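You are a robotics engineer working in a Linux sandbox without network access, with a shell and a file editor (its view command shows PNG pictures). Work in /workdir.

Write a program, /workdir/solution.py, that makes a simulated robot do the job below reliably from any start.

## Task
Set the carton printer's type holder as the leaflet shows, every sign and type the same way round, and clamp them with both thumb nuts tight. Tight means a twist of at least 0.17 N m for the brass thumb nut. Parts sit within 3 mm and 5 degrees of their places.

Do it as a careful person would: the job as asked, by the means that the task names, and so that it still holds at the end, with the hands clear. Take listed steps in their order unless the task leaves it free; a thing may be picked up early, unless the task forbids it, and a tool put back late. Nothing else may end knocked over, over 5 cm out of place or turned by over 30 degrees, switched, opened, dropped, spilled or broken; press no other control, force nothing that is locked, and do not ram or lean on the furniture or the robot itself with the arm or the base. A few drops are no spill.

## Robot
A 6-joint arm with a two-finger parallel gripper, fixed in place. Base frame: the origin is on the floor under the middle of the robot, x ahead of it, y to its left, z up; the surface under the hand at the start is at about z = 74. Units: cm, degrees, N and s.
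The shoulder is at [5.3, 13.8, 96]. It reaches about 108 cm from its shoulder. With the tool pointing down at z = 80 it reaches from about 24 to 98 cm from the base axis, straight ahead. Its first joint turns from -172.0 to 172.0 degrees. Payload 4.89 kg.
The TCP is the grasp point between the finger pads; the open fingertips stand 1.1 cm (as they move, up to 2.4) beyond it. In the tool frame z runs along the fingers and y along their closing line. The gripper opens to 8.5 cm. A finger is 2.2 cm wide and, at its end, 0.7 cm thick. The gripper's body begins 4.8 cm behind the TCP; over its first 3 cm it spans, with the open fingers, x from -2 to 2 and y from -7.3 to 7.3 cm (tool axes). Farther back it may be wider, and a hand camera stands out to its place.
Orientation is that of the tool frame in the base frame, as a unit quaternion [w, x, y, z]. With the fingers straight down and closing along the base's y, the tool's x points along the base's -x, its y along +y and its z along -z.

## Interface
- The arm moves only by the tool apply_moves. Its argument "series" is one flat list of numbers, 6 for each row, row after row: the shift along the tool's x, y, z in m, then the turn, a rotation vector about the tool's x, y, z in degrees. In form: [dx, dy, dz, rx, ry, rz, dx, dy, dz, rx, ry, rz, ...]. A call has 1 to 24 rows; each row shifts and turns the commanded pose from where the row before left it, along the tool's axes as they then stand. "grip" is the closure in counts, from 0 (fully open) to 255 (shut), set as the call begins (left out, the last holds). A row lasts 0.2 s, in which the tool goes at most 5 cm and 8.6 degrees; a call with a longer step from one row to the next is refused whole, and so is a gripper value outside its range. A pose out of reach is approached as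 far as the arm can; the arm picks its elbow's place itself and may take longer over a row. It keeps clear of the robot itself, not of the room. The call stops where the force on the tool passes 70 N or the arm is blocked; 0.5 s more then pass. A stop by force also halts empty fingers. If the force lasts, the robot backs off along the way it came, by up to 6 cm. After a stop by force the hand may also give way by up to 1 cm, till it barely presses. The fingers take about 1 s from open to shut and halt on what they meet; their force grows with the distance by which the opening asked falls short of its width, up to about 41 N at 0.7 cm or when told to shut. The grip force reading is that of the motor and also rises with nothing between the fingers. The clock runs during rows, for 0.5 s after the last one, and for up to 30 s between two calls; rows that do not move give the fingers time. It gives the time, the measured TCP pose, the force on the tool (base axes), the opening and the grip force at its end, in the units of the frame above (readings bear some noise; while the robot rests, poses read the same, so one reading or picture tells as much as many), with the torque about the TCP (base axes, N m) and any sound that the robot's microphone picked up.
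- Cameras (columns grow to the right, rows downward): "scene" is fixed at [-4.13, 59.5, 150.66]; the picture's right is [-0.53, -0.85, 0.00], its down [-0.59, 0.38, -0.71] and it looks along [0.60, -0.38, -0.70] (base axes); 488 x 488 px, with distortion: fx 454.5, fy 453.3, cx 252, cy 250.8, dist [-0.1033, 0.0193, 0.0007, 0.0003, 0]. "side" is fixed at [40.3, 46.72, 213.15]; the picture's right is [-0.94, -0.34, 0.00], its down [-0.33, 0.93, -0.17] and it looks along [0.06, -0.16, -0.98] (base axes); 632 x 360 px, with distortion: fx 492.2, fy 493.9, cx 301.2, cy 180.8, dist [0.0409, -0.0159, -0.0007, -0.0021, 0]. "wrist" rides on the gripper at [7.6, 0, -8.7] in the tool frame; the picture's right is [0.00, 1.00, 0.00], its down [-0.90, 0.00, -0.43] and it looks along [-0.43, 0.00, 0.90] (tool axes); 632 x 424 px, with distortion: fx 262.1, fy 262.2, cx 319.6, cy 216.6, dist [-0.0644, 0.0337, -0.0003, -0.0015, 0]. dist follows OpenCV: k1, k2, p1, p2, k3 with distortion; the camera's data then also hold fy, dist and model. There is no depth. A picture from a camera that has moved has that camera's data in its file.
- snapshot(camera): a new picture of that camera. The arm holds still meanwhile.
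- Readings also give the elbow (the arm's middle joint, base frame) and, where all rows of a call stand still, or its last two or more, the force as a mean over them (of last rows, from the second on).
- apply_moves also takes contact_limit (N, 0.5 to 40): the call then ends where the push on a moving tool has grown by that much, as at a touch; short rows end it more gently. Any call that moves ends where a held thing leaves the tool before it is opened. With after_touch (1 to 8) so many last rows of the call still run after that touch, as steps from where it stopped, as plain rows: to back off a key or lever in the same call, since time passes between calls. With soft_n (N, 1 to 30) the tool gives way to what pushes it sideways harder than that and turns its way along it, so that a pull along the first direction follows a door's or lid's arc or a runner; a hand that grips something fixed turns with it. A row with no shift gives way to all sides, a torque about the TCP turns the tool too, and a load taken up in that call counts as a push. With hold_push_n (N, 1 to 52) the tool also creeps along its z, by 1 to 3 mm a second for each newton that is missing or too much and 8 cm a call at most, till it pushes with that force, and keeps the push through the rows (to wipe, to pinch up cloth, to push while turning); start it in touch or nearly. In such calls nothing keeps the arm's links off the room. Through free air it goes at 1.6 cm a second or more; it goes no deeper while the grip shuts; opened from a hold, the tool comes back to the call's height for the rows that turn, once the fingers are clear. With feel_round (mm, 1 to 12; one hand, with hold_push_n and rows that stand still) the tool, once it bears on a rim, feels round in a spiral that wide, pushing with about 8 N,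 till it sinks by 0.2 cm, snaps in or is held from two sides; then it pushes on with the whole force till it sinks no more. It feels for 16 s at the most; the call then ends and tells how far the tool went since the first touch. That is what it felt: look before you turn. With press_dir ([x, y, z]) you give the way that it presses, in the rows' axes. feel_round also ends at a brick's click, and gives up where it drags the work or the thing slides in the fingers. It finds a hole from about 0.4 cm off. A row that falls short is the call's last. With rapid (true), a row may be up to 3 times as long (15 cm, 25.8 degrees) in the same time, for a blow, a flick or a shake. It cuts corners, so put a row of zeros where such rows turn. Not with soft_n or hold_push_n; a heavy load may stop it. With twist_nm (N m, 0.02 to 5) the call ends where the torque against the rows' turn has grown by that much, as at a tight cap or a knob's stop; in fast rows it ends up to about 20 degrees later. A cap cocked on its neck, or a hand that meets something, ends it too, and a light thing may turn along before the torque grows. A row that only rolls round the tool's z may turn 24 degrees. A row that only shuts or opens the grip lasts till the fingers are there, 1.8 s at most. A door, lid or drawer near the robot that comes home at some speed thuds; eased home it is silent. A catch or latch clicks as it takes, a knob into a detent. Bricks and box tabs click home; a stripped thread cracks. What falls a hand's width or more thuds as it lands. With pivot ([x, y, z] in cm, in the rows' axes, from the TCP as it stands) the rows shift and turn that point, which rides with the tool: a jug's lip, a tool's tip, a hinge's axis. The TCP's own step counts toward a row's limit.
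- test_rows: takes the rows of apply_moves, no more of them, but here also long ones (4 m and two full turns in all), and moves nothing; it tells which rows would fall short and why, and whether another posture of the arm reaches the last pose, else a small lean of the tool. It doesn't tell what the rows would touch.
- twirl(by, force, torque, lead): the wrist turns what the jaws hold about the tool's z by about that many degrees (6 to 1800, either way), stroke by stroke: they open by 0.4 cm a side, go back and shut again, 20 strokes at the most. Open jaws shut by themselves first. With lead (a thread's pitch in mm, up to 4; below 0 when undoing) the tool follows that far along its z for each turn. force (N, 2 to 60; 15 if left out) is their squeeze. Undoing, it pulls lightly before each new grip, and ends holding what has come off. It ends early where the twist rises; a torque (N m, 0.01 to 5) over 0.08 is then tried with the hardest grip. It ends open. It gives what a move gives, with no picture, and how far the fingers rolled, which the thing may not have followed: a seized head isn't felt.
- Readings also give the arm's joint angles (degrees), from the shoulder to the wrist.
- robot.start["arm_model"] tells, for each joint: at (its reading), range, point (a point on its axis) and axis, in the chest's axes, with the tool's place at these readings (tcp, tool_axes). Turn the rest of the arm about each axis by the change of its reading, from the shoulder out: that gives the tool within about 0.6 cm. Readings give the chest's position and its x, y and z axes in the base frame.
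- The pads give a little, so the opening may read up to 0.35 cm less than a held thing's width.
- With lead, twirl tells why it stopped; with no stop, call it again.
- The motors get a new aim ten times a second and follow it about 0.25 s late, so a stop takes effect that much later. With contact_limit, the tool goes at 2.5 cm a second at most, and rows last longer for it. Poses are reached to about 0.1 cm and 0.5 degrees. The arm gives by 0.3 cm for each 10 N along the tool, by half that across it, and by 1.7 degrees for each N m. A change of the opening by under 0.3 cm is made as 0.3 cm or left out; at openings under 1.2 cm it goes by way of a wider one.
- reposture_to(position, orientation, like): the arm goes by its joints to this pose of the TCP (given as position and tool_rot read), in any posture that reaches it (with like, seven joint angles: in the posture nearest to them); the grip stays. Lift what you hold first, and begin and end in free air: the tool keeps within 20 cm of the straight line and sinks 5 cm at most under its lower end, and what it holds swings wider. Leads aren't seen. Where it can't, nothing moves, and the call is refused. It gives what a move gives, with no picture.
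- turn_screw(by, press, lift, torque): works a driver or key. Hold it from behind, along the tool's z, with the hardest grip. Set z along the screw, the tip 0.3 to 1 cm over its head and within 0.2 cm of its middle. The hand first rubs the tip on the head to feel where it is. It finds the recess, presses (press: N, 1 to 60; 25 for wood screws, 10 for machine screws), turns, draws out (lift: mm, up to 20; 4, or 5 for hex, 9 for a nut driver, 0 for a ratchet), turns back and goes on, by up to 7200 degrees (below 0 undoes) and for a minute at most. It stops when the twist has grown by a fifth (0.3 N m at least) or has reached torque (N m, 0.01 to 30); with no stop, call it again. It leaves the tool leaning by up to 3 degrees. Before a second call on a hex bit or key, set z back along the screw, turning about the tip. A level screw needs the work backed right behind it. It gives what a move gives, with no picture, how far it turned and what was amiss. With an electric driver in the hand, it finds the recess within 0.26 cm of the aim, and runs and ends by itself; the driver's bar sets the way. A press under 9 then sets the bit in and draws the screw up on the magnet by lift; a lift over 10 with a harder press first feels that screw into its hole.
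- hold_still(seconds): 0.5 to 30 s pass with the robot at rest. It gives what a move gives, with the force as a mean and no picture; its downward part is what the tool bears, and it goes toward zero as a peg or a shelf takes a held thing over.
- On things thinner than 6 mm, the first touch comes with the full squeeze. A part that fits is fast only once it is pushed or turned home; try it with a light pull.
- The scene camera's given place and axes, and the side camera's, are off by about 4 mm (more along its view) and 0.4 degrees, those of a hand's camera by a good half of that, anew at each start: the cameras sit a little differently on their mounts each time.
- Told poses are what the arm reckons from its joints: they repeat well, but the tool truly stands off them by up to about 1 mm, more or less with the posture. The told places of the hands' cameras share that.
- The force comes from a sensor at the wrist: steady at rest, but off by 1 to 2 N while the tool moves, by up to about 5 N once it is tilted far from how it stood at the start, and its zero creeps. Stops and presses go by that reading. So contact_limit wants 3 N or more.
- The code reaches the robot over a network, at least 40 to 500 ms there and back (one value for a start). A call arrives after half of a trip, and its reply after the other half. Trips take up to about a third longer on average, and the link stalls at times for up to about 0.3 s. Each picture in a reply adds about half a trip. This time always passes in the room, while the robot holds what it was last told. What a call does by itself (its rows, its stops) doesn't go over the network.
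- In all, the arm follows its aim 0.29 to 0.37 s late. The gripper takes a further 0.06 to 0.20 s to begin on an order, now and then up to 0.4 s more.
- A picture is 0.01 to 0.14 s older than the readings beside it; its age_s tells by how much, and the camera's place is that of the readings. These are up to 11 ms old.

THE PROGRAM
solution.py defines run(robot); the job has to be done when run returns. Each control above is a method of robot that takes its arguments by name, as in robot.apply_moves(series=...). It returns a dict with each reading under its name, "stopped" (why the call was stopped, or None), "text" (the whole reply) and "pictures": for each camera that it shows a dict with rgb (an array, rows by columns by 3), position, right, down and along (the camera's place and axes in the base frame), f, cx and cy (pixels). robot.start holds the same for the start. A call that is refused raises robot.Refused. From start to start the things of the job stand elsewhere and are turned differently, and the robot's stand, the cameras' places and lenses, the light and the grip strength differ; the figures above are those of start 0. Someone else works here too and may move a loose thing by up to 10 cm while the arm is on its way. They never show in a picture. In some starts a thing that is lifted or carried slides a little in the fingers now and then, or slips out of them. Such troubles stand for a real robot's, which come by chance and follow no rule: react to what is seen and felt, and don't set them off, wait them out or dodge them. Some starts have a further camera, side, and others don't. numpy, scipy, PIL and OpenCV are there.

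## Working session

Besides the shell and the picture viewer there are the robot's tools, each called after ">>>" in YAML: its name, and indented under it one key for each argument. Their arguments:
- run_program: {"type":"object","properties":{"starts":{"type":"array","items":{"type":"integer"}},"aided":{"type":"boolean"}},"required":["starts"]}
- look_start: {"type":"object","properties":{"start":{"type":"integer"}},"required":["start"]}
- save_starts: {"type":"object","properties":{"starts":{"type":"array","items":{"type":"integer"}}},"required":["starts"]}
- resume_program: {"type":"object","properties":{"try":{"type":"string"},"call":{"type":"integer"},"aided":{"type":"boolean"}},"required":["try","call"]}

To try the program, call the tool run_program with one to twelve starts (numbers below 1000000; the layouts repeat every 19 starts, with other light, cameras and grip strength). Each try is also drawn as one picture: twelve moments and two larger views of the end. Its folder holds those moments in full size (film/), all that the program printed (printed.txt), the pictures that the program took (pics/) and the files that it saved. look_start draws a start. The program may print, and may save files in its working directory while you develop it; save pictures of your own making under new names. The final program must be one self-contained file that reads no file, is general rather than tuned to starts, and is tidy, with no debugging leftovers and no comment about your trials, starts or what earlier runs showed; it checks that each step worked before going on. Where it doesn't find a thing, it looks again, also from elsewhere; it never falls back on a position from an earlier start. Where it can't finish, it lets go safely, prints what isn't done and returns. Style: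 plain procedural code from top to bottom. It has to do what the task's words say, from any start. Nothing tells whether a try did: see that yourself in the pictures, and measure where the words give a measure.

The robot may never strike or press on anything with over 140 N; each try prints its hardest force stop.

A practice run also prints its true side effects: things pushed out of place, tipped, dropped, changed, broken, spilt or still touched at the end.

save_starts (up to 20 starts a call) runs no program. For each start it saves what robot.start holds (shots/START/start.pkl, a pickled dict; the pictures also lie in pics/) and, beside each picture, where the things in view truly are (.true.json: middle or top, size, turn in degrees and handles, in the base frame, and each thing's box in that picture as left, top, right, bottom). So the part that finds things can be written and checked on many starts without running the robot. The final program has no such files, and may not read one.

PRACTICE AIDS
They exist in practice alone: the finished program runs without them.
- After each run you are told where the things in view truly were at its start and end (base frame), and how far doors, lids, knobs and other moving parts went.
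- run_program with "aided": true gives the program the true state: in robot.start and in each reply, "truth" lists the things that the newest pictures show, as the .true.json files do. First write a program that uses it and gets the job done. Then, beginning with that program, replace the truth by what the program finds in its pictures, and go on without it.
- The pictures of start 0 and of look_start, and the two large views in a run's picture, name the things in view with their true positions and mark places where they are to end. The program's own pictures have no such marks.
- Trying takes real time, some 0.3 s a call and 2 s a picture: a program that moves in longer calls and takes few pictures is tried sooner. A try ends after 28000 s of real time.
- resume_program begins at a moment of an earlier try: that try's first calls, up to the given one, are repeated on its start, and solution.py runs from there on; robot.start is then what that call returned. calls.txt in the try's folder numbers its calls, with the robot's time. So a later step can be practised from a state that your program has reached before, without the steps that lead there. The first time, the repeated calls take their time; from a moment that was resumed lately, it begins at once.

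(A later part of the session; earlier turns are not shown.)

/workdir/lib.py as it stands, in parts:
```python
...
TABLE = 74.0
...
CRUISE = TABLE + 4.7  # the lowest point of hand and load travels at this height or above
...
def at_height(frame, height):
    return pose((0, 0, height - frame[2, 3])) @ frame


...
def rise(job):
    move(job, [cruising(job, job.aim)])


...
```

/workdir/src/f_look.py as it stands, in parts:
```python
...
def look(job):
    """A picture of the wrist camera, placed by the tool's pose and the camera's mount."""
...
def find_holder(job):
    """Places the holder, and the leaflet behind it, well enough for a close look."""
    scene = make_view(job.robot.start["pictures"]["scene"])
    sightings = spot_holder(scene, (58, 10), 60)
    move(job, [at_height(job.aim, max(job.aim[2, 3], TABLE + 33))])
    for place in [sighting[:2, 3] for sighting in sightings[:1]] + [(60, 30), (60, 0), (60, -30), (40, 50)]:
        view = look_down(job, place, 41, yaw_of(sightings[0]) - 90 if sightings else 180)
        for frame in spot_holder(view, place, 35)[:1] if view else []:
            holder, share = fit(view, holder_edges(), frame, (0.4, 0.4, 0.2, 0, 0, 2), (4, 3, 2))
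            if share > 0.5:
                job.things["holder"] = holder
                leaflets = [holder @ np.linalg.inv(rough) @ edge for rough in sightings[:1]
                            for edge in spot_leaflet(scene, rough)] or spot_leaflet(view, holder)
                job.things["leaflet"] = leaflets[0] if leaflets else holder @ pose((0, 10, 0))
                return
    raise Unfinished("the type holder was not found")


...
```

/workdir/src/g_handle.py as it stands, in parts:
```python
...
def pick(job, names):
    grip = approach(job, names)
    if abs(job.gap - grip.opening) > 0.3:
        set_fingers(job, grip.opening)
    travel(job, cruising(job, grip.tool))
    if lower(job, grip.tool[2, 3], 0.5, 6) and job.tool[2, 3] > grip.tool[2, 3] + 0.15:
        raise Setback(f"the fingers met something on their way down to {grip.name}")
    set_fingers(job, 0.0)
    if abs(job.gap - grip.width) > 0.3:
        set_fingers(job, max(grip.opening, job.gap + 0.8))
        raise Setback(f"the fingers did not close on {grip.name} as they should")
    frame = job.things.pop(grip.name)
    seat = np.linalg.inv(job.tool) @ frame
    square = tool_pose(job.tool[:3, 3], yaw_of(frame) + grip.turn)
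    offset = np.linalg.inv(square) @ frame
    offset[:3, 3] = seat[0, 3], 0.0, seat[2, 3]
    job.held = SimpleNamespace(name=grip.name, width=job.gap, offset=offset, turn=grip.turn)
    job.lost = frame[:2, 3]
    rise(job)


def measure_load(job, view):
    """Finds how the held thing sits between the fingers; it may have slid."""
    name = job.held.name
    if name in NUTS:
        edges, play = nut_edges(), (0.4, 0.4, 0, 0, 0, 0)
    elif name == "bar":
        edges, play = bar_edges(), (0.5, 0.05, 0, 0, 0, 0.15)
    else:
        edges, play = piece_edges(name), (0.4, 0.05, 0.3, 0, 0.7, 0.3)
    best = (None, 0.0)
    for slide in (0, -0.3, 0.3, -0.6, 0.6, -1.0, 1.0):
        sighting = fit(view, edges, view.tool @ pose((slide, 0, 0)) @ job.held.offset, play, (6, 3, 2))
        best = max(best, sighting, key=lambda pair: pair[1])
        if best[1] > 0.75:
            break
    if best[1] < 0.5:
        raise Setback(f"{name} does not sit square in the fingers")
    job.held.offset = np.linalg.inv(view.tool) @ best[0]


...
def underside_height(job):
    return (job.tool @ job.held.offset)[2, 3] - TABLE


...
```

```bash
cd /workdir; cat src/h_job.py src/z_dev.py build.sh tv.py ts.py
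```

```text
# ---------------------------------------------------------------- the steps of the leaflet

def in_pocket(job, name, view):
    """Whether the picture shows the piece flat in its pocket, the right way round."""
    pocket = job.things["holder"] @ pose((*POCKETS[name], POCKET_FLOOR))
    frame, share = fit(view, piece_edges(name), pocket, (0.3, 0.3, 0, 0, 0, 3), (4, 2))
    return share > 0.6 and apart(frame, pocket) < 0.25 and abs(wrap(yaw_of(frame) - yaw_of(pocket))) < 4


def set_piece(job, names):
    """Sets one more of the named pieces into its pocket."""
    pick(job, [name for name in names if name not in job.done])
    name = job.held.name
    if job.held.turn % 180:
        raise Setback(f"{name} was hemmed in and has to be taken again from a free place")
    line_up(job, POCKETS[name], FRAME_TOP + 0.4, 0)
    lower_load(job, POCKET_FLOOR - 0.3, 0.1, 5)
    if underside_height(job) > POCKET_FLOOR + 0.18:
        feel_in(job, 10)
    let_go(job, 0.8)
    move(job, [at_height(job.aim, HOVER + 1)])
    if not in_pocket(job, name, look(job)):
        raise Setback(f"{name} has not gone home in its pocket")
    job.done.add(name)


def check_pockets(job):
    """Looks at all pockets from above and strikes off what does not sit in its own."""
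    holder = job.things["holder"]
    view = look_down(job, holder[:2, 3], 26, yaw_of(holder) - 90)
    for name in POCKETS:
        if name in job.done and not in_pocket(job, name, view):
            print(f"{name} is no longer in its pocket")
            job.done.remove(name)


def top_height(job, place, expected):
    """Feels with shut fingers how high something stands over the table at a place in the holder."""
    holder = job.things["holder"]
    rise(job)
    set_fingers(job, 0.0)
    turn = min((0, 180), key=lambda turn: abs(wrap(yaw_of(holder) + turn - yaw_of(job.aim))))
    travel(job, cruising(job, tool_pose(apply(holder, (*place, 0)), yaw_of(holder) + turn)))
    lower(job, TABLE + expected - 0.4 + fingertips(0), 0.1, 8)
    height = job.tool[2, 3] - fingertips(0) - TABLE
    rise(job)
    return height


def set_bar(job):
    pick(job, ["bar"])
    measure_load(job, look(job))
    middle = np.mean(STUDS, axis=0)
    turned = wrap(yaw_of(job.tool @ job.held.offset) - yaw_of(job.things["holder"]))
    line_up(job, middle, STUD_TOP + 0.5, 180 * (abs(turned) > 90))
    lower_load(job, BAR_SEAT + 0.6, 0.12, 6)
    if underside_height(job) > BAR_SEAT + 1.0:
        feel_in(job, 10)
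    if underside_height(job) > BAR_SEAT + 1.0:
        raise Setback("the bar has not gone on to the studs")
    let_go(job, 0.7)
    if abs(top_height(job, middle, BAR_SEAT + BAR_TOP) - BAR_SEAT - BAR_TOP) > 0.22:
        raise Setback("the bar does not lie flat on the pieces' feet")
    job.things["bar"] = job.things["holder"] @ pose((*middle, BAR_SEAT))
    job.done.add("bar")


def set_nut(job, stud):
    pick(job, [name for name in NUTS if name not in job.done])
    name, holder = job.held.name, job.things["holder"]
    heading = yaw_of(holder) + 180 * (stud[0] > 0)
    job.held.offset = np.linalg.inv(tool_pose((0, 0, 0), 0)) @ pose(job.held.offset[:3, 3] * (1, -1, -1))
    line_up(job, stud, STUD_TOP + 0.4, heading - yaw_of(holder))
    lower_load(job, STUD_TOP - 0.6, 0.1, 5)
    feel_in(job, 8)
    if underside_height(job) > STUD_TOP - 0.25:
        raise Setback("the nut has not found the stud")
    job.held = None
    for _ in range(5):
        if command(job, "twirl", by=1800, lead=1.0, torque=TWIST)["stopped"]:
            break
    job.aim = job.tool
    rise(job)
    job.things[name] = holder @ pose((*stud, BAR_SEAT + BAR_FLAT))
    job.done.add(name)


def recover(job):
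    """Gets the hand empty and clear of everything."""
    for _ in range(2):
        try:
            rise(job)
            if job.held:
                set_aside(job)
            return
        except Setback as setback:
            print(setback)


def persist(job, step, *arguments):
    for _ in range(TRIES):
        try:
            return step(job, *arguments)
        except Setback as setback:
            print(setback)
            recover(job)
    raise Unfinished(f"{step.__name__.replace('_', ' ')} failed {TRIES} times")


def do_job(job):
    find_holder(job)
    persist(job, calibrate)
    survey(job, [*PIECES, "bar", *NUTS])
    for _ in range(TRIES):
        for names in (BLOCKS, TYPES):
            while not job.done.issuperset(names):
                persist(job, set_piece, names)
        check_pockets(job)
        if job.done.issuperset(POCKETS):
            break
    else:
        raise Unfinished("the pieces do not stay in their pockets")
    persist(job, set_bar)
    for stud in STUDS:
        persist(job, set_nut, stud)
    check_pockets(job)


def run(robot):
    tool = told_pose(robot.start)
    job = SimpleNamespace(robot=robot, tool=tool, aim=tool, gap=robot.start["finger_gap"], mount=drawn_mount(),
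                          base=np.array(robot.start["arm_model"]["point"][0][:2]),
                          things={}, done=set(), held=None, lost=None)
    try:
        do_job(job)
    except (Unfinished, robot.Refused) as reason:
        print(f"Giving up: {reason}")
        recover(job)
    undone = [name for name in [*POCKETS, "bar", *NUTS] if name not in job.done]
    print(f"Not done: {', '.join(undone)}" if undone else "The holder is set and clamped.")


# ======== DEV ONLY
import pickle as _pk, time as _time
np.set_printoptions(suppress=True, precision=2, linewidth=200)
_log = []; _state = SimpleNamespace(clock=0.0, truth={}, t0=_time.time())
_NM = {'umbrella': 'umbrella block', 'glass': 'glass block', 'arrows': 'arrows block', '2': 'figure two type', 'F': 'letter ef type', '7': 'figure seven type', '4': 'figure four type', 'R': 'letter ar type', 'T': 'letter tee type', 'bar': 'clamp bar', 'holder': 'type holder', 'one nut': 'brass thumb nut', 'other nut': 'brass thumb nut'}
class _Rec:
    def __init__(s, robot): s._r = robot; s.start = robot.start; s.Refused = robot.Refused; s.n = 0; s._save('start', {}, robot.start)
    def _save(s, k, a, r):
        with open('log.pkl', 'ab') as f: _pk.dump((k, a, r), f)
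    def __getattr__(s, k):
        def f(**a):
            r = getattr(s._r, k)(**a); s.n += 1; s._save(k, a, r)
            if r.get('truth'): _state.truth = r['truth']
            if k == 'snapshot': print('   #%d snap' % s.n)
            else:
                _state.clock = r['clock']; t = told_pose(r)
                print('   #%d %.0fs %s %s -> %s h%.1f gap %.2f F%s %s' % (s.n, r['clock'], k[:5], {x: (len(y) // 6 if x == 'series' else y) for x, y in a.items()}, t[:3, 3], yaw_of(t), r['finger_gap'], r['wrist_force'], (r['stopped'] or '')[:70]), r.get('fingers rolled', ''))
            return r
        return f
def _pp(f): return 'None' if f is None else '%s y%.1f l%.1f' % (f[:3, 3], yaw_of(f), lean_of(f))
def _true(name):
    return [(t['centre'], t['yaw'], t['tilt']) for t in _state.truth if t['name'] == _NM.get(name)]
def _wrap(name, show):
    g = globals()[name]
    def f(*a, **k):
        r = g(*a, **k); print(' ' + name, show(r, *a)); return r
    f.__name__ = name; globals()[name] = f
_lastfit = [0]
_fit0 = fit
def fit(*a, **k):
    r = _fit0(*a, **k); _lastfit[:] = [r[1], r[0]]; return r
_wrap('calibrate', lambda r, j: '%s %s %s leaflet %s' % (j.mount[:3, 3], Rotation.from_matrix((np.linalg.inv(drawn_mount()) @ j.mount)[:3, :3]).as_rotvec(degrees=True), _pp(j.things['holder']), _pp(np.linalg.inv(j.things['holder']) @ j.things['leaflet'])))
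_wrap('take_stock', lambda r, j, *a: '; '.join('%s %s' % (n, _pp(j.things[n])) for n in r))
_wrap('approach', lambda g, j, *a: '%s turn %d open %.1f score %.2f %s true %s' % (g.name, g.turn, g.opening, g.score, _pp(j.things[g.name]), _true(g.name)))
_wrap('measure_load', lambda r, j, v: '%s q%.2f true %s' % (_pp(j.held.offset), _lastfit[0], _true(j.held.name)))
_wrap('follow_holder', lambda r, j, v: '%s q%.2f' % (_pp(None if r is None else np.linalg.inv(j.things['holder']) @ r), _lastfit[0]))
_wrap('underside_height', lambda r, j: '%.2f' % r)
_wrap('top_height', lambda r, *a: '%.2f' % r)
_wrap('in_pocket', lambda r, j, n, v: '%s %s %s q%.2f true %s' % (n, r, _pp(np.linalg.inv(j.things['holder'] @ pose((*POCKETS[n], POCKET_FLOOR))) @ _lastfit[1]), _lastfit[0], _true(n)))
_run0 = run
def run(robot):
    _run0(_Rec(robot)); print('real time %.0f' % (_time.time() - _state.t0))
#!/bin/bash
cd /workdir
cat src/a_head.py src/b_shapes.py src/c_vision.py src/d_spot.py src/e_arm.py src/f_look.py src/g_handle.py src/h_job.py > lib.py
cp lib.py solution.py
if [ "$1" != final ]; then cat src/z_dev.py >> solution.py; fi
python -c "import solution" 
import pickle,glob,numpy as np,cv2
import lib as S
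np.set_printoptions(suppress=True,precision=3,linewidth=170)
NM={'umbrella':'umbrella block','glass':'glass block','arrows':'arrows block','2':'figure two type','F':'letter ef type','7':'figure seven type','4':'figure four type','R':'letter ar type','T':'letter tee type'}
X=pickle.load(open('cal_tool.pkl','rb'))
def oldview(v):
    w=S.make_view(v['pic']); tool=np.eye(4); tool[:3,:3]=w.frame[:3,:3]@S.Rotation.from_matrix(S.CAMERA_AXES).as_matrix().T; tool[:3,3]=v['read']['position']
    m=S.pose([7.56,0,-8.55]); m[:3,:3]=S.Rotation.from_matrix(S.CAMERA_AXES).as_matrix(); w.frame=tool@m@S.nudge(X[5:]); w.tool=tool; w.truth=v['truth']; return w
V=[oldview(pickle.load(open(f,'rb'))) for f in sorted(glob.glob('runs/007_start0/v*.pkl'))]
W=[oldview(pickle.load(open(f,'rb'))) for f in sorted(glob.glob('runs/008_start0/v*.pkl'))]
def tpose(w,n):
    t=[t for t in w.truth if t['name']==NM.get(n,n)][0]; return S.pose([t['centre'][0]+.04,t['centre'][1]+.13,t['foot_top_z'][0]],t['yaw'])
def save(n,im,g=0.8): cv2.imwrite(n,(255*(np.clip(im,0,255)[...,::-1]/255.)**g).astype(np.uint8))
def top(w,F,z,r=2.6,s=110):
    st=np.arange(-r,r,1/s); G=np.stack(np.broadcast_arrays(st[None],-st[:,None],z),-1); uv=S.project(w,S.apply(F,G)).astype(np.float32)
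    return cv2.remap(w.rgb,uv[...,0],uv[...,1],cv2.INTER_CUBIC)
import pickle,json,glob,numpy as np,cv2
import lib as S
from tv import NM,save
def truth(i):
    T=[]
    for f in sorted(glob.glob(f'shots/{i}/pics/*.true.json')):
        for t in json.load(open(f))['things']:
            if not any(u['name']==t['name'] and u['centre']==t['centre'] for u in T): T.append(t)
    return T
def start(i,cam):
    s=pickle.load(open(f'shots/{i}/start.pkl','rb')); w=S.make_view(s['pictures'][cam]); w.truth=truth(i); w.read=s; return w
def tp(w,n,k=0):
    t=[t for t in w.truth if t['name']==NM.get(n,n)]
    if len(t)<=k: return S.pose([0,0,-1000])
    t=t[k]; return S.pose([*t['centre'][:2],t['foot_top_z'][0]],t['yaw'])
```

```bash
cd /workdir; ls runs/013_start0 | head -30; grep -n "approach 4\|in_pocket" runs/013_start0/printed.txt | cut -c1-250; sed -n 1,40p runs/013_start0/printed.txt | cut -c1-260
```

```text
calls.txt
film
film.png
log.pkl
pics
printed.txt
solution.py
46: in_pocket umbrella True [-0.06  0.03  0.  ] y0.5 l0.0 q1.00 true [([58.2, 35.6, 76.6], -57.0, 0)]
73: in_pocket glass True [-0.04  0.07  0.  ] y-0.3 l0.0 q0.99 true [([61.2, 31.0, 76.6], -57.0, 0)]
105: in_pocket arrows True [-0.05  0.08  0.  ] y-0.2 l0.0 q1.00 true [([64.1, 26.5, 76.6], -57.0, 0)]
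131: in_pocket F True [ 0.04 -0.03  0.  ] y-0.2 l0.0 q1.00 true [([53.7, 29.9, 76.6], -57.0, 0)]
168: in_pocket 2 True [0.03 0.03 0.  ] y0.2 l0.0 q1.00 true [([52.0, 32.7, 76.6], -57.0, 0)]
195: in_pocket R True [ 0.06 -0.03  0.  ] y-0.2 l0.0 q1.00 true [([58.8, 21.9, 76.6], -58.0, 0)]
221: in_pocket 7 True [0.04 0.01 0.  ] y0.0 l0.0 q1.00 true [([55.4, 27.3, 76.6], -57.0, 0)]
226: approach 4 turn 180 open 5.2 score 0.60 [72.45 -3.57 74.  ] y-102.1 l0.0 true [([72.4, -3.7, 75.5], -102.0, 0)]
251: in_pocket 4 False [0.1  0.03 0.  ] y-0.9 l0.0 q0.39 true [([57.1, 24.7, 76.9], -58.0, 12)]
257: approach 4 turn 180 open 5.2 score 0.60 [57.29 24.45 74.97] y-57.2 l0.0 true [([57.1, 24.7, 76.9], -58.0, 12)]
289: in_pocket 4 False [0.16 0.06 0.  ] y-0.5 l0.0 q0.27 true [([57.2, 24.7, 76.8], -58.0, 11)]
295: approach 4 turn 180 open 5.2 score 0.60 [57.32 24.46 74.99] y-58.2 l0.0 true [([57.2, 24.7, 76.8], -58.0, 11)]
320: in_pocket 4 False [0.12 0.04 0.  ] y0.5 l0.0 q0.18 true [([57.1, 24.7, 76.8], -57.0, 11)]
326: approach 4 turn 180 open 5.2 score 0.60 [57.28 24.46 75.04] y-56.1 l0.0 true [([57.1, 24.7, 76.8], -57.0, 11)]
358: in_pocket 4 False [0.12 0.05 0.  ] y0.2 l0.0 q0.27 true [([57.1, 24.7, 76.8], -57.0, 12)]
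364: approach 4 turn 180 open 5.2 score 0.60 [57.27 24.49 74.99] y-57.6 l0.0 true [([57.1, 24.7, 76.8], -57.0, 12)]
385: in_pocket 4 False [ 0.21 -0.03  0.  ] y-2.7 l0.0 q0.22 true [([57.2, 24.5, 76.8], -58.0, 11)]
391: approach 4 turn 180 open 5.2 score 0.60 [57.31 24.33 75.14] y-58.2 l0.0 true [([57.2, 24.5, 76.8], -58.0, 11)]
423: in_pocket 4 False [ 0.13 -0.03  0.  ] y0.6 l0.0 q0.18 true [([57.2, 24.5, 76.8], -57.0, 10)]
   #1 2s apply {'series': 3} -> [ 53.72  16.1  106.96] h-179.7 gap 8.52 F[-0.1, 0.6, -0.5]  
   #2 4s apply {'series': 6} -> [ 63.53  33.25 105.03] h-147.1 gap 8.52 F[-0.4, 1.0, 0.8]  
   #3 snap
   #4 10s apply {'series': 13} -> [59.95 26.6  86.23] h122.5 gap 8.52 F[0.2, 0.7, 0.3]  
   #5 snap
   #6 14s apply {'series': 13} -> [60.84 30.74 86.22] h-147.6 gap 8.52 F[-0.1, -0.2, 0.1]  
   #7 snap
   #8 18s apply {'series': 13} -> [56.66 31.65 86.21] h-57.4 gap 8.52 F[0.8, 0.1, 0.1]  
   #9 snap
 calibrate [ 7.36  0.04 -8.61] [0.08 0.02 0.02] [58.43 29.31 73.71] y-57.3 l0.0 leaflet [-8.43 14.95  0.  ] y7.0 l0.0
   #10 23s apply {'series': 13} -> [ 78.67  16.1  103.12] h-147.5 gap 8.52 F[-0.3, 1.0, 0.0]  
   #11 snap
 take_stock R [74.75 11.42 74.  ] y-155.4 l0.0; 4 [72.35 -3.59 74.  ] y-102.3 l0.0; 7 [82.42 12.68 74.  ] y61.2 l0.0
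   #12 29s apply {'series': 7} -> [ 60.17   4.36 103.12] h-147.4 gap 8.52 F[0.5, 0.2, 0.8]  
   #13 snap
 take_stock 7 [82.29 12.52 74.  ] y60.7 l0.0; other nut [45.3  10.37 74.  ] y0.0 l0.0; one nut [42.9  15.51 74.  ] y0.0 l0.0; bar [45.44 21.75 74.  ] y128.9 l0.0; 4 [72.23 -3.74 74.  ] y-102.6 l0.0; R [74.62 11.27 74.  ] y-155.6 l0.0; T [59.38  2.8  74.  ] y-4
   #14 36s apply {'series': 12} -> [ 36.46  41.36 103.07] h-147.5 gap 8.52 F[0.0, 0.1, 0.9]  
   #15 snap
 take_stock other nut [45.1  10.63 74.  ] y0.0 l0.0; one nut [42.84 15.43 74.  ] y0.0 l0.0; bar [45.17 22.04 74.  ] y128.9 l0.0; 2 [49.06  5.8  74.  ] y-77.8 l0.0; umbrella [41.31 57.69 74.  ] y48.2 l0.0; glass [29.73 27.78 74.  ] y135.9 l0.0; arrows [28.38 38
   #16 41s apply {'series': 1, 'grip': 75} -> [ 36.46  41.36 103.09] h-147.5 gap 6.03 F[0.2, -0.2, 0.8]  
   #17 44s apply {'series': 8} -> [41.37 57.71 83.97] h-132.0 gap 6.03 F[0.3, 0.1, 0.7]  
   #18 snap
 take_stock umbrella [41.32 57.83 74.  ] y48.3 l0.0
 approach umbrella turn 180 open 6.0 score 0.60 [41.32 57.83 74.  ] y48.3 l0.0 true [([41.5, 57.9, 75.5], 48.0, 0)]
   #19 47s apply {'series': 2} -> [41.37 57.85 81.04] h-132.0 gap 6.03 F[0.1, -0.3, 0.0]  
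   #20 50s apply {'series': 9, 'contact_limit': 6} -> [41.37 57.88 77.27] h-132.0 gap 6.03 F[-0.2, 0.6, 0.1]  
   #21 52s apply {'series': 1, 'grip': 255} -> [41.37 57.88 77.29] h-132.0 gap 4.41 F[-0.3, 0.3, 0.1]  
   #22 54s apply {'series': 3} -> [41.37 57.87 81.95] h-132.0 gap 4.41 F[-0.3, 0.1, -0.2]  
   #23 58s apply {'series': 15} -> [58.27 35.5  81.92] h122.5 gap 4.41 F[0.0, 0.7, 0.0]  
   #24 snap
 measure_load [-0.08  0.01  3.53] y180.0 l0.7 q0.80 true [([58.3, 35.4, 80.1], -57.0, 0)]
 follow_holder [ 0.03 -0.05  0.  ] y0.1 l0.0 q0.97
   #25 60s apply {'series': 2} -> [58.17 35.55 81.91] h122.5 gap 4.41 F[0.3, 0.3, -0.4]  
   #26 62s apply {'series': 7, 'contact_limit': 5} -> [58.15 35.52 79.21] h122.5 gap 4.41 F[0.1, -0.3, -0.5]  
   #27 snap
 measure_load [-0.07  0.01  3.51] y-179.9 l0.6 q0.80 true [([58.2, 35.4, 77.4], -57.0, 0)]
 follow_holder [ 0.05 -0.05  0.  ] y0.1 l0.0 q0.78
 underside_height 1.70
   #28 65s apply {'series': 10, 'contact_limit': 5} -> [58.16 35.53 78.92] h122.5 gap 4.41 F[0.7, -0.3, 0.7] stopped in row 7: the force on the tool changed by as much as was aske 
 underside_height 1.41
```

```bash
cd /workdir; sed -n 40,292p runs/013_start0/printed.txt | sed 's/stopped in row \([0-9]*\): the force on the tool changed by as much as was aske/STOP r\1/' | cut -c1-200
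```

```text
 underside_height 1.41
   #29 71s apply {'series': 4, 'hold_push_n': 10, 'feel_round': 3} -> [58.16 35.71 78.41] h123.0 gap 4.41 F[0.1, 0.1, 1.4] stopped in row 4: it sank and bears again, or is held from two sides;  
   #30 73s apply {'series': 1, 'grip': 99} -> [58.16 35.71 78.41] h122.9 gap 5.28 F[-0.2, -0.1, -0.1]  
   #31 74s apply {'series': 2} -> [58.15 35.71 81.02] h122.9 gap 5.28 F[0.6, 0.4, -0.1]  
   #32 76s apply {'series': 2} -> [58.17 35.72 84.98] h122.9 gap 5.28 F[-0.2, 0.3, 0.3]  
   #33 snap
 in_pocket umbrella True [-0.06  0.03  0.  ] y0.5 l0.0 q1.00 true [([58.2, 35.6, 76.6], -57.0, 0)]
   #34 78s apply {'series': 1, 'grip': 75} -> [58.18 35.73 84.98] h122.9 gap 6.00 F[-0.1, 0.4, 0.6]  
   #35 80s apply {'series': 9} -> [29.76 27.8  83.99] h135.8 gap 6.00 F[0.1, 0.7, -0.2]  
   #36 snap
 take_stock glass [29.73 27.82 74.  ] y135.7 l0.0; arrows [28.43 38.57 74.  ] y-85.2 l0.0
 approach glass turn 0 open 6.0 score 0.60 [29.73 27.82 74.  ] y135.7 l0.0 true [([29.8, 27.7, 75.5], 136.0, 0)]
   #37 84s apply {'series': 2} -> [29.69 27.89 81.07] h135.8 gap 6.00 F[0.2, 0.5, 0.5]  
   #38 87s apply {'series': 9, 'contact_limit': 6} -> [29.72 27.87 77.34] h135.8 gap 6.00 F[-0.1, -0.1, 0.4]  
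   #39 89s apply {'series': 1, 'grip': 255} -> [29.71 27.87 77.35] h135.6 gap 4.41 F[-0.5, 0.1, 0.3]  
   #40 91s apply {'series': 3} -> [29.71 27.85 82.02] h135.6 gap 4.41 F[-0.1, -0.3, -0.8]  
   #41 96s apply {'series': 22} -> [61.14 30.93 81.97] h-57.5 gap 4.41 F[-0.5, 0.2, -0.3]  
   #42 snap
 measure_load [-0.13  0.    3.53] y0.3 l0.1 q0.90 true [([61.1, 31.0, 80.1], -58.0, 0)]
 follow_holder [-0.02 -0.07  0.  ] y0.1 l0.0 q0.89
   #43 98s apply {'series': 2} -> [61.14 30.93 81.95] h-57.0 gap 4.41 F[-0.7, -0.6, -0.5]  
   #44 101s apply {'series': 7, 'contact_limit': 5} -> [61.16 30.95 79.13] h-57.0 gap 4.41 F[-0.1, -0.1, 0.1]  
   #45 snap
 measure_load [-0.11  0.    3.52] y0.3 l0.3 q0.91 true [([61.1, 31.0, 77.3], -57.0, 0)]
 follow_holder [-0.03 -0.03  0.  ] y0.1 l0.0 q0.72
 underside_height 1.61
   #46 104s apply {'series': 10, 'contact_limit': 5} -> [61.18 30.96 78.9 ] h-57.0 gap 4.41 F[0.0, -0.2, 1.4] STOP r8 
 underside_height 1.38
   #47 112s apply {'series': 4, 'hold_push_n': 10, 'feel_round': 3} -> [61.29 30.98 78.43] h-57.4 gap 4.41 F[-1.3, -0.8, 2.2] stopped in row 4: it sank and bears again, or is held from two sides;  
   #48 113s apply {'series': 1, 'grip': 99} -> [61.29 30.98 78.43] h-57.4 gap 5.28 F[-0.4, -0.5, 0.2]  
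   #49 114s apply {'series': 2} -> [61.3  30.97 81.07] h-57.4 gap 5.28 F[0.2, 0.2, -0.8]  
   #50 116s apply {'series': 2} -> [61.34 31.05 84.99] h-57.4 gap 5.28 F[0.3, 0.4, -0.6]  
   #51 snap
 in_pocket glass True [-0.04  0.07  0.  ] y-0.3 l0.0 q0.99 true [([61.2, 31.0, 76.6], -57.0, 0)]
   #52 118s apply {'series': 1, 'grip': 75} -> [61.34 31.05 84.97] h-57.4 gap 6.00 F[0.2, 0.3, -0.5]  
   #53 121s apply {'series': 10} -> [28.52 38.69 84.03] h-85.4 gap 6.00 F[0.2, 0.3, 0.3]  
   #54 snap
 take_stock arrows [28.43 38.54 74.  ] y-85.2 l0.0
 approach arrows turn 0 open 6.0 score 0.60 [28.43 38.54 74.  ] y-85.2 l0.0 true [([28.5, 38.6, 75.5], -85.0, 0)]
   #55 124s apply {'series': 2} -> [28.46 38.51 81.1 ] h-85.4 gap 6.00 F[-0.2, 0.4, 0.5]  
   #56 126s apply {'series': 9, 'contact_limit': 6} -> [28.45 38.52 77.34] h-85.4 gap 6.00 F[-0.7, 0.4, 0.5]  
   #57 129s apply {'series': 1, 'grip': 255} -> [28.42 38.54 77.36] h-85.4 gap 4.41 F[0.4, 0.3, 0.4]  
   #58 131s apply {'series': 3} -> [28.41 38.53 82.07] h-85.4 gap 4.41 F[0.0, 0.3, -0.7]  
   #59 134s apply {'series': 11} -> [63.99 26.49 82.05] h-57.2 gap 4.41 F[-0.7, 0.3, -0.5]  
   #60 snap
 measure_load [-0.11  0.01  3.57] y0.2 l0.1 q0.95 true [([63.9, 26.5, 80.2], -57.0, 0)]
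 follow_holder [-0.   -0.02  0.  ] y0.0 l0.0 q0.96
   #61 136s apply {'series': 2} -> [64.16 26.41 82.02] h-57.2 gap 4.41 F[-0.4, 0.8, -0.7]  
   #62 138s apply {'series': 7, 'contact_limit': 5} -> [64.16 26.42 79.22] h-57.2 gap 4.41 F[-0.9, 0.1, 0.3]  
   #63 snap
 measure_load [-0.07  0.01  3.54] y0.2 l0.5 q0.95 true [([64.1, 26.5, 77.4], -57.0, 0)]
 follow_holder [-0.03 -0.04  0.  ] y-0.1 l0.0 q0.87
   #64 141s apply {'series': 2} -> [64.05 26.48 79.22] h-57.7 gap 4.41 F[0.1, 0.3, -0.2]  
   #65 142s apply {'series': 2, 'contact_limit': 5} -> [64.05 26.44 79.1 ] h-57.7 gap 4.41 F[-0.1, 0.4, -0.5]  
   #66 snap
 measure_load [-0.07  0.01  3.55] y0.2 l0.5 q0.95 true [([64.0, 26.5, 77.3], -58.0, 1)]
 follow_holder [-0.02 -0.07  0.  ] y-0.1 l0.0 q0.89
 underside_height 1.55
   #67 145s apply {'series': 9, 'contact_limit': 5} -> [64.08 26.47 78.89] h-57.7 gap 4.41 F[0.4, 0.2, 0.4] STOP r7 
 underside_height 1.34
   #68 154s apply {'series': 4, 'hold_push_n': 10, 'feel_round': 3} -> [64.16 26.52 78.46] h-57.1 gap 4.41 F[-0.9, -0.7, 1.2] stopped in row 4: it sank and bears again, or is held from two sides;  
   #69 155s apply {'series': 1, 'grip': 99} -> [64.15 26.51 78.46] h-57.1 gap 5.28 F[-0.4, 0.3, -0.5]  
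   #70 156s apply {'series': 2} -> [64.17 26.51 81.12] h-57.1 gap 5.28 F[-0.4, 0.3, -0.8]  
   #71 158s apply {'series': 2} -> [64.2  26.58 84.95] h-57.1 gap 5.28 F[0.4, 0.1, -0.3]  
   #72 snap
 in_pocket arrows True [-0.05  0.08  0.  ] y-0.2 l0.0 q1.00 true [([64.1, 26.5, 76.6], -57.0, 0)]
   #73 161s apply {'series': 8} -> [43.44 42.12 83.94] h-74.1 gap 5.28 F[0.0, -0.2, -0.3]  
   #74 snap
 take_stock F [43.65 42.15 74.  ] y106.1 l0.0
 approach F turn 180 open 5.2 score 0.60 [43.65 42.15 74.  ] y106.1 l0.0 true [([43.6, 42.2, 75.5], 106.0, 0)]
   #75 164s apply {'series': 2} -> [43.62 42.15 81.01] h-73.6 gap 5.28 F[-0.1, 0.4, 0.3]  
   #76 167s apply {'series': 9, 'contact_limit': 6} -> [43.62 42.13 77.42] h-73.6 gap 5.28 F[-0.3, -0.3, 0.6]  
   #77 169s apply {'series': 1, 'grip': 255} -> [43.61 42.13 77.43] h-73.6 gap 3.60 F[-0.4, -0.2, 0.7]  
   #78 170s apply {'series': 3} -> [43.62 42.13 82.05] h-73.6 gap 3.60 F[-0.1, 0.1, -0.6]  
   #79 176s apply {'series': 22} -> [53.7  30.11 82.05] h123.0 gap 3.60 F[-0.4, 0.0, -0.5]  
   #80 snap
 measure_load [-0.09  0.02  3.51] y-179.7 l2.8 q0.98 true [([53.8, 29.9, 80.1], -57.0, 0)]
 follow_holder [0.04 0.05 0.  ] y0.0 l0.0 q0.90
   #81 178s apply {'series': 2} -> [53.76 29.93 82.16] h122.5 gap 3.60 F[-0.1, 0.6, -0.4]  
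   #82 181s apply {'series': 8, 'contact_limit': 5} -> [53.75 29.94 79.11] h122.6 gap 3.60 F[-0.2, 0.1, 0.1]  
   #83 snap
 measure_load [-0.07  0.02  3.52] y-179.6 l2.2 q0.98 true [([53.8, 29.8, 77.2], -58.0, 2)]
 follow_holder [0.03 0.04 0.  ] y0.0 l0.0 q0.73
 underside_height 1.59
   #84 183s apply {'series': 9, 'contact_limit': 5} -> [53.75 29.94 79.11] h122.6 gap 3.60 F[0.2, 0.0, 0.2] STOP r4 
 underside_height 1.59
   #85 196s apply {'series': 4, 'hold_push_n': 10, 'feel_round': 3} -> [53.65 29.94 78.63] h123.1 gap 3.60 F[1.0, 0.9, 0.7] stopped in row 4: it sank and bears again, or is held from two sides;  
   #86 198s apply {'series': 1, 'grip': 123} -> [53.63 29.94 78.62] h123.3 gap 4.47 F[-0.2, -0.3, 0.1]  
   #87 199s apply {'series': 2} -> [53.61 29.96 81.1 ] h123.3 gap 4.47 F[-0.3, 0.3, -0.9]  
   #88 200s apply {'series': 2} -> [53.62 29.96 85.01] h123.3 gap 4.47 F[-0.7, 0.3, 0.2]  
   #89 snap
 in_pocket F True [ 0.04 -0.03  0.  ] y-0.2 l0.0 q1.00 true [([53.7, 29.9, 76.6], -57.0, 0)]
   #90 203s apply {'series': 1, 'grip': 99} -> [53.63 29.96 85.  ] h123.3 gap 5.16 F[-0.6, 0.4, 0.0]  
   #91 205s apply {'series': 8} -> [49.16  5.8  83.95] h102.3 gap 5.16 F[-0.6, 0.1, 0.1]  
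   #92 snap
 take_stock one nut [43.03 15.47 74.  ] y0.0 l0.0; 2 [49.38  5.69 74.  ] y-77.7 l0.0; T [59.28  3.04 74.  ] y-45.2 l0.0; other nut [45.39 10.48 74.  ] y0.0 l0.0
 approach 2 turn 180 open 5.2 score 0.60 [49.38  5.69 74.  ] y-77.7 l0.0 true [([49.3, 5.5, 75.5], -78.0, 0)]
   #93 209s apply {'series': 2} -> [49.42  5.64 81.02] h102.3 gap 5.16 F[0.2, 0.4, 0.7]  
   #94 211s apply {'series': 9, 'contact_limit': 6} -> [49.5   5.69 78.23] h102.3 gap 5.16 F[-0.8, 0.5, 1.5] STOP r9 
the fingers met something on their way down to 2
   #95 213s apply {'series': 2} -> [49.51  5.68 81.05] h102.3 gap 5.16 F[-0.1, 0.7, -0.3]  
   #96 214s apply {'series': 2} -> [49.36  5.68 83.97] h102.3 gap 5.16 F[0.1, 0.3, -0.1]  
   #97 snap
 take_stock 2 [54.25  7.94 74.  ] y-77.6 l0.0; T [59.26  3.06 74.  ] y-45.2 l0.0; other nut [45.36 10.51 74.  ] y0.0 l0.0
   #98 218s apply {'series': 3} -> [54.27  8.   83.96] h102.3 gap 5.16 F[-0.8, -0.3, -0.4]  
   #99 snap
 take_stock one nut [43.11 15.56 74.  ] y0.0 l0.0; 2 [54.33  7.97 74.  ] y-77.6 l0.0
 approach 2 turn 180 open 5.2 score 0.60 [54.33  7.97 74.  ] y-77.6 l0.0 true [([54.3, 7.8, 75.5], -78.0, 0)]
   #100 221s apply {'series': 2} -> [54.26  7.97 81.07] h102.3 gap 5.16 F[-0.1, 0.4, 0.8]  
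   #101 224s apply {'series': 9, 'contact_limit': 6} -> [54.29  7.97 77.45] h102.3 gap 5.16 F[0.0, -0.2, 0.6]  
   #102 226s apply {'series': 1, 'grip': 255} -> [54.29  7.97 77.46] h102.3 gap 3.60 F[0.2, -0.5, 0.7]  
   #103 227s apply {'series': 3} -> [54.29  7.98 82.13] h102.3 gap 3.60 F[0.2, -0.1, -0.2]  
   #104 230s apply {'series': 8} -> [51.9  32.78 82.11] h122.8 gap 3.60 F[0.3, -0.1, -1.4]  
   #105 snap
 measure_load [-0.13 -0.    3.67] y-179.7 l0.7 q0.95 true [([52.0, 32.6, 80.2], -57.0, 0)]
 follow_holder [0.01 0.06 0.  ] y0.1 l0.0 q0.91
   #106 232s apply {'series': 2} -> [51.97 32.83 82.09] h122.9 gap 3.60 F[-0.3, 0.6, 0.7]  
   #107 234s apply {'series': 7, 'contact_limit': 5} -> [51.97 32.84 79.25] h122.9 gap 3.60 F[0.2, 0.5, 0.1]  
   #108 snap
 measure_load [-0.38 -0.01  3.74] y-179.5 l4.2 q0.98 true [([52.0, 32.7, 77.3], -57.0, 1)]
 follow_holder [-0.01  0.06  0.  ] y0.2 l0.0 q0.74
 underside_height 1.50
   #109 238s apply {'series': 9, 'contact_limit': 5} -> [51.97 32.83 78.56] h122.9 gap 3.60 F[-0.7, -0.1, 1.7]  
 underside_height 0.81
   #110 239s apply {'series': 1, 'grip': 123} -> [51.97 32.82 78.55] h122.9 gap 4.47 F[-0.9, -0.2, 0.3]  
   #111 241s apply {'series': 2} -> [51.97 32.83 81.12] h122.9 gap 4.47 F[-0.3, 0.5, 0.1]  
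   #112 242s apply {'series': 2} -> [51.98 32.84 85.05] h122.9 gap 4.47 F[-0.3, 0.3, 0.0]  
   #113 snap
 in_pocket 2 True [0.03 0.03 0.  ] y0.2 l0.0 q1.00 true [([52.0, 32.7, 76.6], -57.0, 0)]
   #114 244s apply {'series': 1, 'grip': 99} -> [51.98 32.84 85.05] h122.9 gap 5.16 F[-0.3, 0.2, -0.1]  
   #115 248s apply {'series': 12} -> [74.56 11.08 83.85] h-155.9 gap 5.16 F[-0.8, 0.0, -0.1]  
   #116 snap
 take_stock R [74.66 11.41 74.  ] y-155.5 l0.0; 7 [82.25 12.63 74.  ] y60.7 l0.0
 approach R turn 0 open 5.2 score 0.60 [74.66 11.41 74.  ] y-155.5 l0.0 true [([74.8, 11.4, 75.5], -156.0, 0)]
   #117 251s apply {'series': 2} -> [74.65 11.46 81.04] h-155.5 gap 5.16 F[-0.5, -0.1, 0.3]  
   #118 254s apply {'series': 9, 'contact_limit': 6} -> [74.68 11.48 77.5 ] h-155.5 gap 5.16 F[-0.1, -0.7, 0.0]  
   #119 256s apply {'series': 1, 'grip': 255} -> [74.68 11.48 77.51] h-155.5 gap 3.60 F[-0.2, -0.5, 0.4]  
   #120 257s apply {'series': 3} -> [74.66 11.47 82.19] h-155.5 gap 3.60 F[-0.4, 0.3, -1.4]  
   #121 261s apply {'series': 14} -> [58.78 22.1  82.22] h-57.5 gap 3.60 F[-0.1, -0.6, 0.1]  
   #122 snap
 measure_load [-0.18  0.01  3.79] y0.1 l0.9 q0.96 true [([58.7, 22.2, 80.2], -58.0, 0)]
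 follow_holder [-0.03  0.06  0.  ] y-0.1 l0.0 q0.92
   #123 263s apply {'series': 2} -> [59.05 21.99 82.21] h-57.5 gap 3.60 F[-0.6, 0.3, -0.2]  
   #124 265s apply {'series': 7, 'contact_limit': 5} -> [58.94 21.99 79.42] h-57.5 gap 3.60 F[0.1, 0.3, -0.4]  
   #125 snap
 measure_load [-0.21  0.01  3.81] y0.3 l1.2 q0.97 true [([58.9, 22.0, 77.4], -58.0, 1)]
 follow_holder [-0.03  0.04  0.  ] y0.1 l0.0 q0.90
 underside_height 1.61
   #126 268s apply {'series': 9, 'contact_limit': 5} -> [58.94 22.   79.14] h-57.5 gap 3.60 F[-0.2, 0.5, 1.1] STOP r6 
 underside_height 1.33
   #127 274s apply {'series': 4, 'hold_push_n': 10, 'feel_round': 3} -> [58.87 21.85 78.65] h-57.4 gap 3.60 F[0.2, 1.3, 0.8] stopped in row 4: it sank and bears again, or is held from two sides;  
   #128 276s apply {'series': 1, 'grip': 123} -> [58.9  21.81 78.65] h-57.4 gap 4.47 F[-0.6, 0.1, -0.4]  
   #129 277s apply {'series': 2} -> [58.88 21.83 81.06] h-57.4 gap 4.47 F[-0.5, 0.3, -0.9]  
   #130 279s apply {'series': 2} -> [58.85 21.82 84.99] h-57.4 gap 4.47 F[-0.5, 0.5, -0.4]  
   #131 snap
 in_pocket R True [ 0.06 -0.03  0.  ] y-0.2 l0.0 q1.00 true [([58.8, 21.9, 76.6], -58.0, 0)]
   #132 281s apply {'series': 1, 'grip': 99} -> [58.85 21.82 84.98] h-57.4 gap 5.16 F[-0.6, 0.8, -0.4]  
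   #133 284s apply {'series': 9} -> [82.22 12.61 84.07] h-119.3 gap 5.16 F[-0.9, 0.4, 0.3]  
   #134 snap
 take_stock 7 [82.48 12.62 74.  ] y61.3 l0.0
 approach 7 turn 180 open 5.2 score 0.60 [82.48 12.62 74.  ] y61.3 l0.0 true [([82.5, 12.7, 75.5], 61.0, 0)]
   #135 286s apply {'series': 2} -> [82.49 12.58 81.14] h-118.8 gap 5.16 F[-0.4, 0.0, 0.0]  
   #136 289s apply {'series': 9, 'contact_limit': 6} -> [82.51 12.6  77.55] h-118.8 gap 5.16 F[-0.2, 0.2, 0.1]  
   #137 292s apply {'series': 1, 'grip': 255} -> [82.52 12.6  77.56] h-118.8 gap 3.60 F[-0.3, 0.4, 0.4]  
   #138 293s apply {'series': 3} -> [82.48 12.6  82.35] h-118.8 gap 3.60 F[-0.5, 0.4, -0.7]  
   #139 298s apply {'series': 16} -> [55.41 27.33 82.24] h122.8 gap 3.60 F[0.1, 0.0, -0.2]  
   #140 snap
 measure_load [-0.18  0.04  3.85] y-179.9 l0.8 q0.96 true [([55.5, 27.1, 80.1], -57.0, 1)]
 follow_holder [0.04 0.07 0.  ] y0.1 l0.0 q0.91
   #141 300s apply {'series': 2} -> [55.37 27.43 82.24] h122.8 gap 3.60 F[-0.2, 0.1, -0.2]  
   #142 302s apply {'series': 7, 'contact_limit': 5} -> [55.35 27.44 79.48] h122.8 gap 3.60 F[-0.3, 0.1, -0.3]  
   #143 snap
 measure_load [-0.32  0.04  3.89] y-179.7 l2.9 q0.89 true [([55.4, 27.3, 77.4], -57.0, 1)]
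 follow_holder [0.01 0.05 0.  ] y0.0 l0.0 q0.84
 underside_height 1.59
   #144 306s apply {'series': 9, 'contact_limit': 5} -> [55.35 27.43 78.71] h122.8 gap 3.60 F[0.0, 0.1, 1.5]  
 underside_height 0.82
   #145 308s apply {'series': 1, 'grip': 123} -> [55.35 27.43 78.71] h122.8 gap 4.47 F[-0.4, 0.0, 0.0]  
   #146 309s apply {'series': 2} -> [55.34 27.43 81.08] h122.8 gap 4.47 F[-0.3, -0.2, -0.7]  
   #147 311s apply {'series': 2} -> [55.36 27.43 84.98] h122.8 gap 4.47 F[-0.6, 0.2, -0.2]  
   #148 snap
 in_pocket 7 True [0.04 0.01 0.  ] y0.0 l0.0 q1.00 true [([55.4, 27.3, 76.6], -57.0, 0)]
   #149 312s apply {'series': 1, 'grip': 99} -> [55.36 27.43 84.97] h122.8 gap 5.16 F[-0.7, 0.5, -0.5]  
   #150 316s apply {'series': 10} -> [72.11 -3.87 83.79] h76.9 gap 5.16 F[-0.6, 0.4, 0.3]  
   #151 snap
 take_stock 4 [72.45 -3.57 74.  ] y-102.1 l0.0; T [59.71  2.89 74.  ] y-44.9 l0.0
 approach 4 turn 180 open 5.2 score 0.60 [72.45 -3.57 74.  ] y-102.1 l0.0 true [([72.4, -3.7, 75.5], -102.0, 0)]
   #152 319s apply {'series': 2} -> [72.41 -3.55 81.06] h78.0 gap 5.16 F[-0.6, 0.1, 0.6]  
   #153 322s apply {'series': 9, 'contact_limit': 6} -> [72.41 -3.54 77.46] h78.0 gap 5.16 F[-0.2, -0.3, 0.3]  
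   #154 323s apply {'series': 1, 'grip': 255} -> [72.41 -3.54 77.49] h78.0 gap 3.60 F[-0.2, -0.1, 1.2]  
   #155 325s apply {'series': 3} -> [72.42 -3.56 82.17] h78.0 gap 3.60 F[-0.1, 0.3, -0.6]  
   #156 328s apply {'series': 10} -> [56.96 24.69 82.  ] h122.8 gap 3.60 F[0.0, -0.2, -0.2]  
   #157 snap
 measure_load [-0.08  0.01  3.7 ] y180.0 l0.3 q1.00 true [([57.0, 24.5, 80.0], -58.0, 0)]
 follow_holder [0.12 0.07 0.  ] y-0.0 l0.0 q0.73
   #158 330s apply {'series': 2} -> [57.29 24.65 81.98] h122.7 gap 3.60 F[-0.4, 0.0, 0.0]  
   #159 332s apply {'series': 7, 'contact_limit': 5} -> [57.28 24.66 79.3 ] h122.7 gap 3.60 F[-0.7, -0.2, 0.1]  
   #160 snap
 measure_load [-0.58 -0.01  4.09] y-179.8 l3.8 q0.98 true [([57.3, 24.5, 77.3], -58.0, 0)]
 follow_holder [0.03 0.05 0.  ] y0.0 l0.0 q0.82
   #161 335s apply {'series': 2} -> [57.01 24.96 79.73] h122.7 gap 3.60 F[-0.5, 0.0, -0.5]  
   #162 snap
 measure_load [-0.5  -0.01  4.01] y-179.7 l3.4 q0.98 true [([57.0, 24.9, 77.8], -58.0, 4)]
 follow_holder [-0.01  0.07  0.  ] y0.0 l0.0 q0.84
 underside_height 1.69
   #163 338s apply {'series': 10, 'contact_limit': 5} -> [57.01 24.89 79.01] h122.7 gap 3.60 F[-0.4, 0.3, 3.5]  
 underside_height 0.97
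   #164 340s apply {'series': 1, 'grip': 123} -> [57.01 24.89 79.02] h122.6 gap 4.47 F[-0.3, 0.0, -0.4]  
   #165 342s apply {'series': 2} -> [57.02 24.9  81.01] h122.6 gap 4.47 F[-0.8, 0.3, 0.0]  
   #166 343s apply {'series': 2} -> [56.96 24.89 84.94] h122.6 gap 4.47 F[-0.3, -0.1, -0.4]  
   #167 snap
 in_pocket 4 False [0.1  0.03 0.  ] y-0.9 l0.0 q0.39 true [([57.1, 24.7, 76.9], -58.0, 12)]
4 has not gone home in its pocket
   #168 345s apply {'series': 1, 'grip': 99} -> [56.97 24.89 84.95] h122.6 gap 5.16 F[-0.3, 0.1, -0.3]  
   #169 347s apply {'series': 2} -> [57.12 24.72 84.98] h122.6 gap 5.16 F[-1.2, 0.5, 0.4]  
   #170 snap
 take_stock bar [45.41 23.14 74.97] y128.9 l0.0; 4 [57.29 24.45 74.97] y-57.2 l0.0; other nut [45.86 11.84 74.97] y0.0 l0.0
 approach 4 turn 180 open 5.2 score 0.60 [57.29 24.45 74.97] y-57.2 l0.0 true [([57.1, 24.7, 76.9], -58.0, 12)]
   #171 351s apply {'series': 2} -> [57.26 24.46 81.04] h123.1 gap 5.16 F[-0.5, 0.1, -0.3]  
   #172 354s apply {'series': 7, 'contact_limit': 6} -> [57.25 24.46 78.43] h123.1 gap 5.16 F[-0.8, 0.2, 0.3]  
   #173 356s apply {'series': 1, 'grip': 255} -> [57.27 24.42 78.52] h123.1 gap 3.60 F[-0.2, -0.1, 3.3]  
   #174 357s apply {'series': 2} -> [57.26 24.45 82.2 ] h123.1 gap 3.60 F[-0.9, 0.0, -0.7]  
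   #175 358s apply {'series': 2} -> [57.13 24.64 82.2 ] h123.1 gap 3.60 F[-0.9, 0.2, -0.5]  
   #176 snap
 measure_load [0.66 0.   3.38] y-179.8 l10.2 q0.94 true [([56.9, 24.9, 80.5], -57.0, 12)]
 follow_holder [0.03 0.06 0.  ] y0.0 l0.0 q0.72
   #177 361s apply {'series': 3} -> [57.2  24.67 82.22] h122.6 gap 3.60 F[-0.4, 1.2, 0.0]  
   #178 363s apply {'series': 8, 'contact_limit': 5} -> [57.19 24.65 79.1 ] h122.6 gap 3.60 F[-0.9, 1.4, -0.2]  
   #179 snap
 measure_load [ 0.11 -0.02  3.86] y-179.7 l7.1 q0.92 true [([57.2, 24.6, 77.4], -58.0, 2)]
 follow_holder [0.05 0.02 0.  ] y-0.1 l0.0 q0.89
   #180 365s apply {'series': 2} -> [57.07 24.95 79.58] h122.8 gap 3.60 F[1.4, -2.2, 0.3]  
   #181 367s apply {'series': 2, 'contact_limit': 5} -> [57.09 24.88 79.37] h122.8 gap 3.60 F[1.7, -2.8, 0.5]  
   #182 snap
 measure_load [ 0.16 -0.02  3.82] y-179.7 l7.4 q0.92 true [([57.0, 24.9, 77.7], -58.0, 5)]
 follow_holder [0.04 0.03 0.  ] y-0.1 l0.0 q0.84
   #183 369s apply {'series': 2} -> [57.07 24.94 79.46] h122.8 gap 3.60 F[1.8, -4.4, 0.6]  
   #184 snap
 measure_load [-0.26 -0.04  4.2 ] y-179.7 l5.0 q0.88 true [([57.0, 25.0, 77.7], -58.0, 5)]
 follow_holder [0.03 0.06 0.  ] y-0.0 l0.0 q0.86
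   #185 371s apply {'series': 2} -> [57.03 25.11 79.99] h122.8 gap 3.60 F[5.2, -8.8, 4.0]  
   #186 372s apply {'series': 2, 'contact_limit': 5} -> [57.07 25.03 79.79] h122.8 gap 3.60 F[6.7, -11.1, 5.5]  
 underside_height 1.64
   #187 375s apply {'series': 10, 'contact_limit': 5} -> [57.17 24.86 79.14] h122.8 gap 3.60 F[1.0, -1.5, 0.2] STOP r9 
 underside_height 0.99
   #188 376s apply {'series': 1, 'grip': 123} -> [57.11 24.92 79.13] h122.8 gap 4.47 F[-1.1, 0.1, 0.4]  
   #189 378s apply {'series': 2} -> [57.08 24.91 81.16] h122.8 gap 4.47 F[0.1, 0.0, -1.3]  
   #190 379s apply {'series': 2} -> [57.07 24.9  84.99] h122.8 gap 4.47 F[0.1, 1.5, -0.8]  
   #191 snap
 in_pocket 4 False [0.16 0.06 0.  ] y-0.5 l0.0 q0.27 true [([57.2, 24.7, 76.8], -58.0, 11)]
4 has not gone home in its pocket
   #192 381s apply {'series': 1, 'grip': 99} -> [57.07 24.9  84.99] h122.8 gap 5.16 F[0.0, 1.1, -0.9]  
   #193 383s apply {'series': 2} -> [57.48 24.34 85.  ] h122.4 gap 5.16 F[-0.9, 0.2, 0.0]  
```

```bash
cd /workdir; python - <<'E'
import re
def sub(f,a,b):
    s=open(f).read(); assert s.count(a)==1,(f,a,s.count(a)); open(f,'w').write(s.replace(a,b))
sub('src/f_look.py','frame, (0.4, 0.4, 0.2, 0, 0, 2), (4, 3, 2))\n            if share > 0.5:\n                job.things["holder"] = holder\n',
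 'frame, (0.4, 0.4, 0.2, 0, 0, 2), (4, 3, 2))\n            if share > 0.5:\n                job.things["holder"] = at_height(holder, TABLE)\n')
sub('src/g_handle.py','(0.4, 0.05, 0.3, 0, 0.7, 0.3)','(0.4, 0.05, 0, 0, 0, 0.3)')
sub('src/g_handle.py','    job.lost = frame[:2, 3]\n    rise(job)','    job.lost = frame[:2, 3]\n    measure_load(job, look(job))\n    rise(job)')
sub('src/h_job.py','    measure_load(job, look(job))\n    middle','    middle')
sub('src/h_job.py','''    pick(job, [name for name in names if name not in job.done])
    name = job.held.name
    if job.held.turn % 180:''','''    pick(job, [name for name in names if name not in job.done])
    name = job.held.name
    if job.held.turn % 180 or underside_height(job) < CRUISE - TABLE - 9:''') if 0 else None
E
./build.sh
```

```text
(no output)
```

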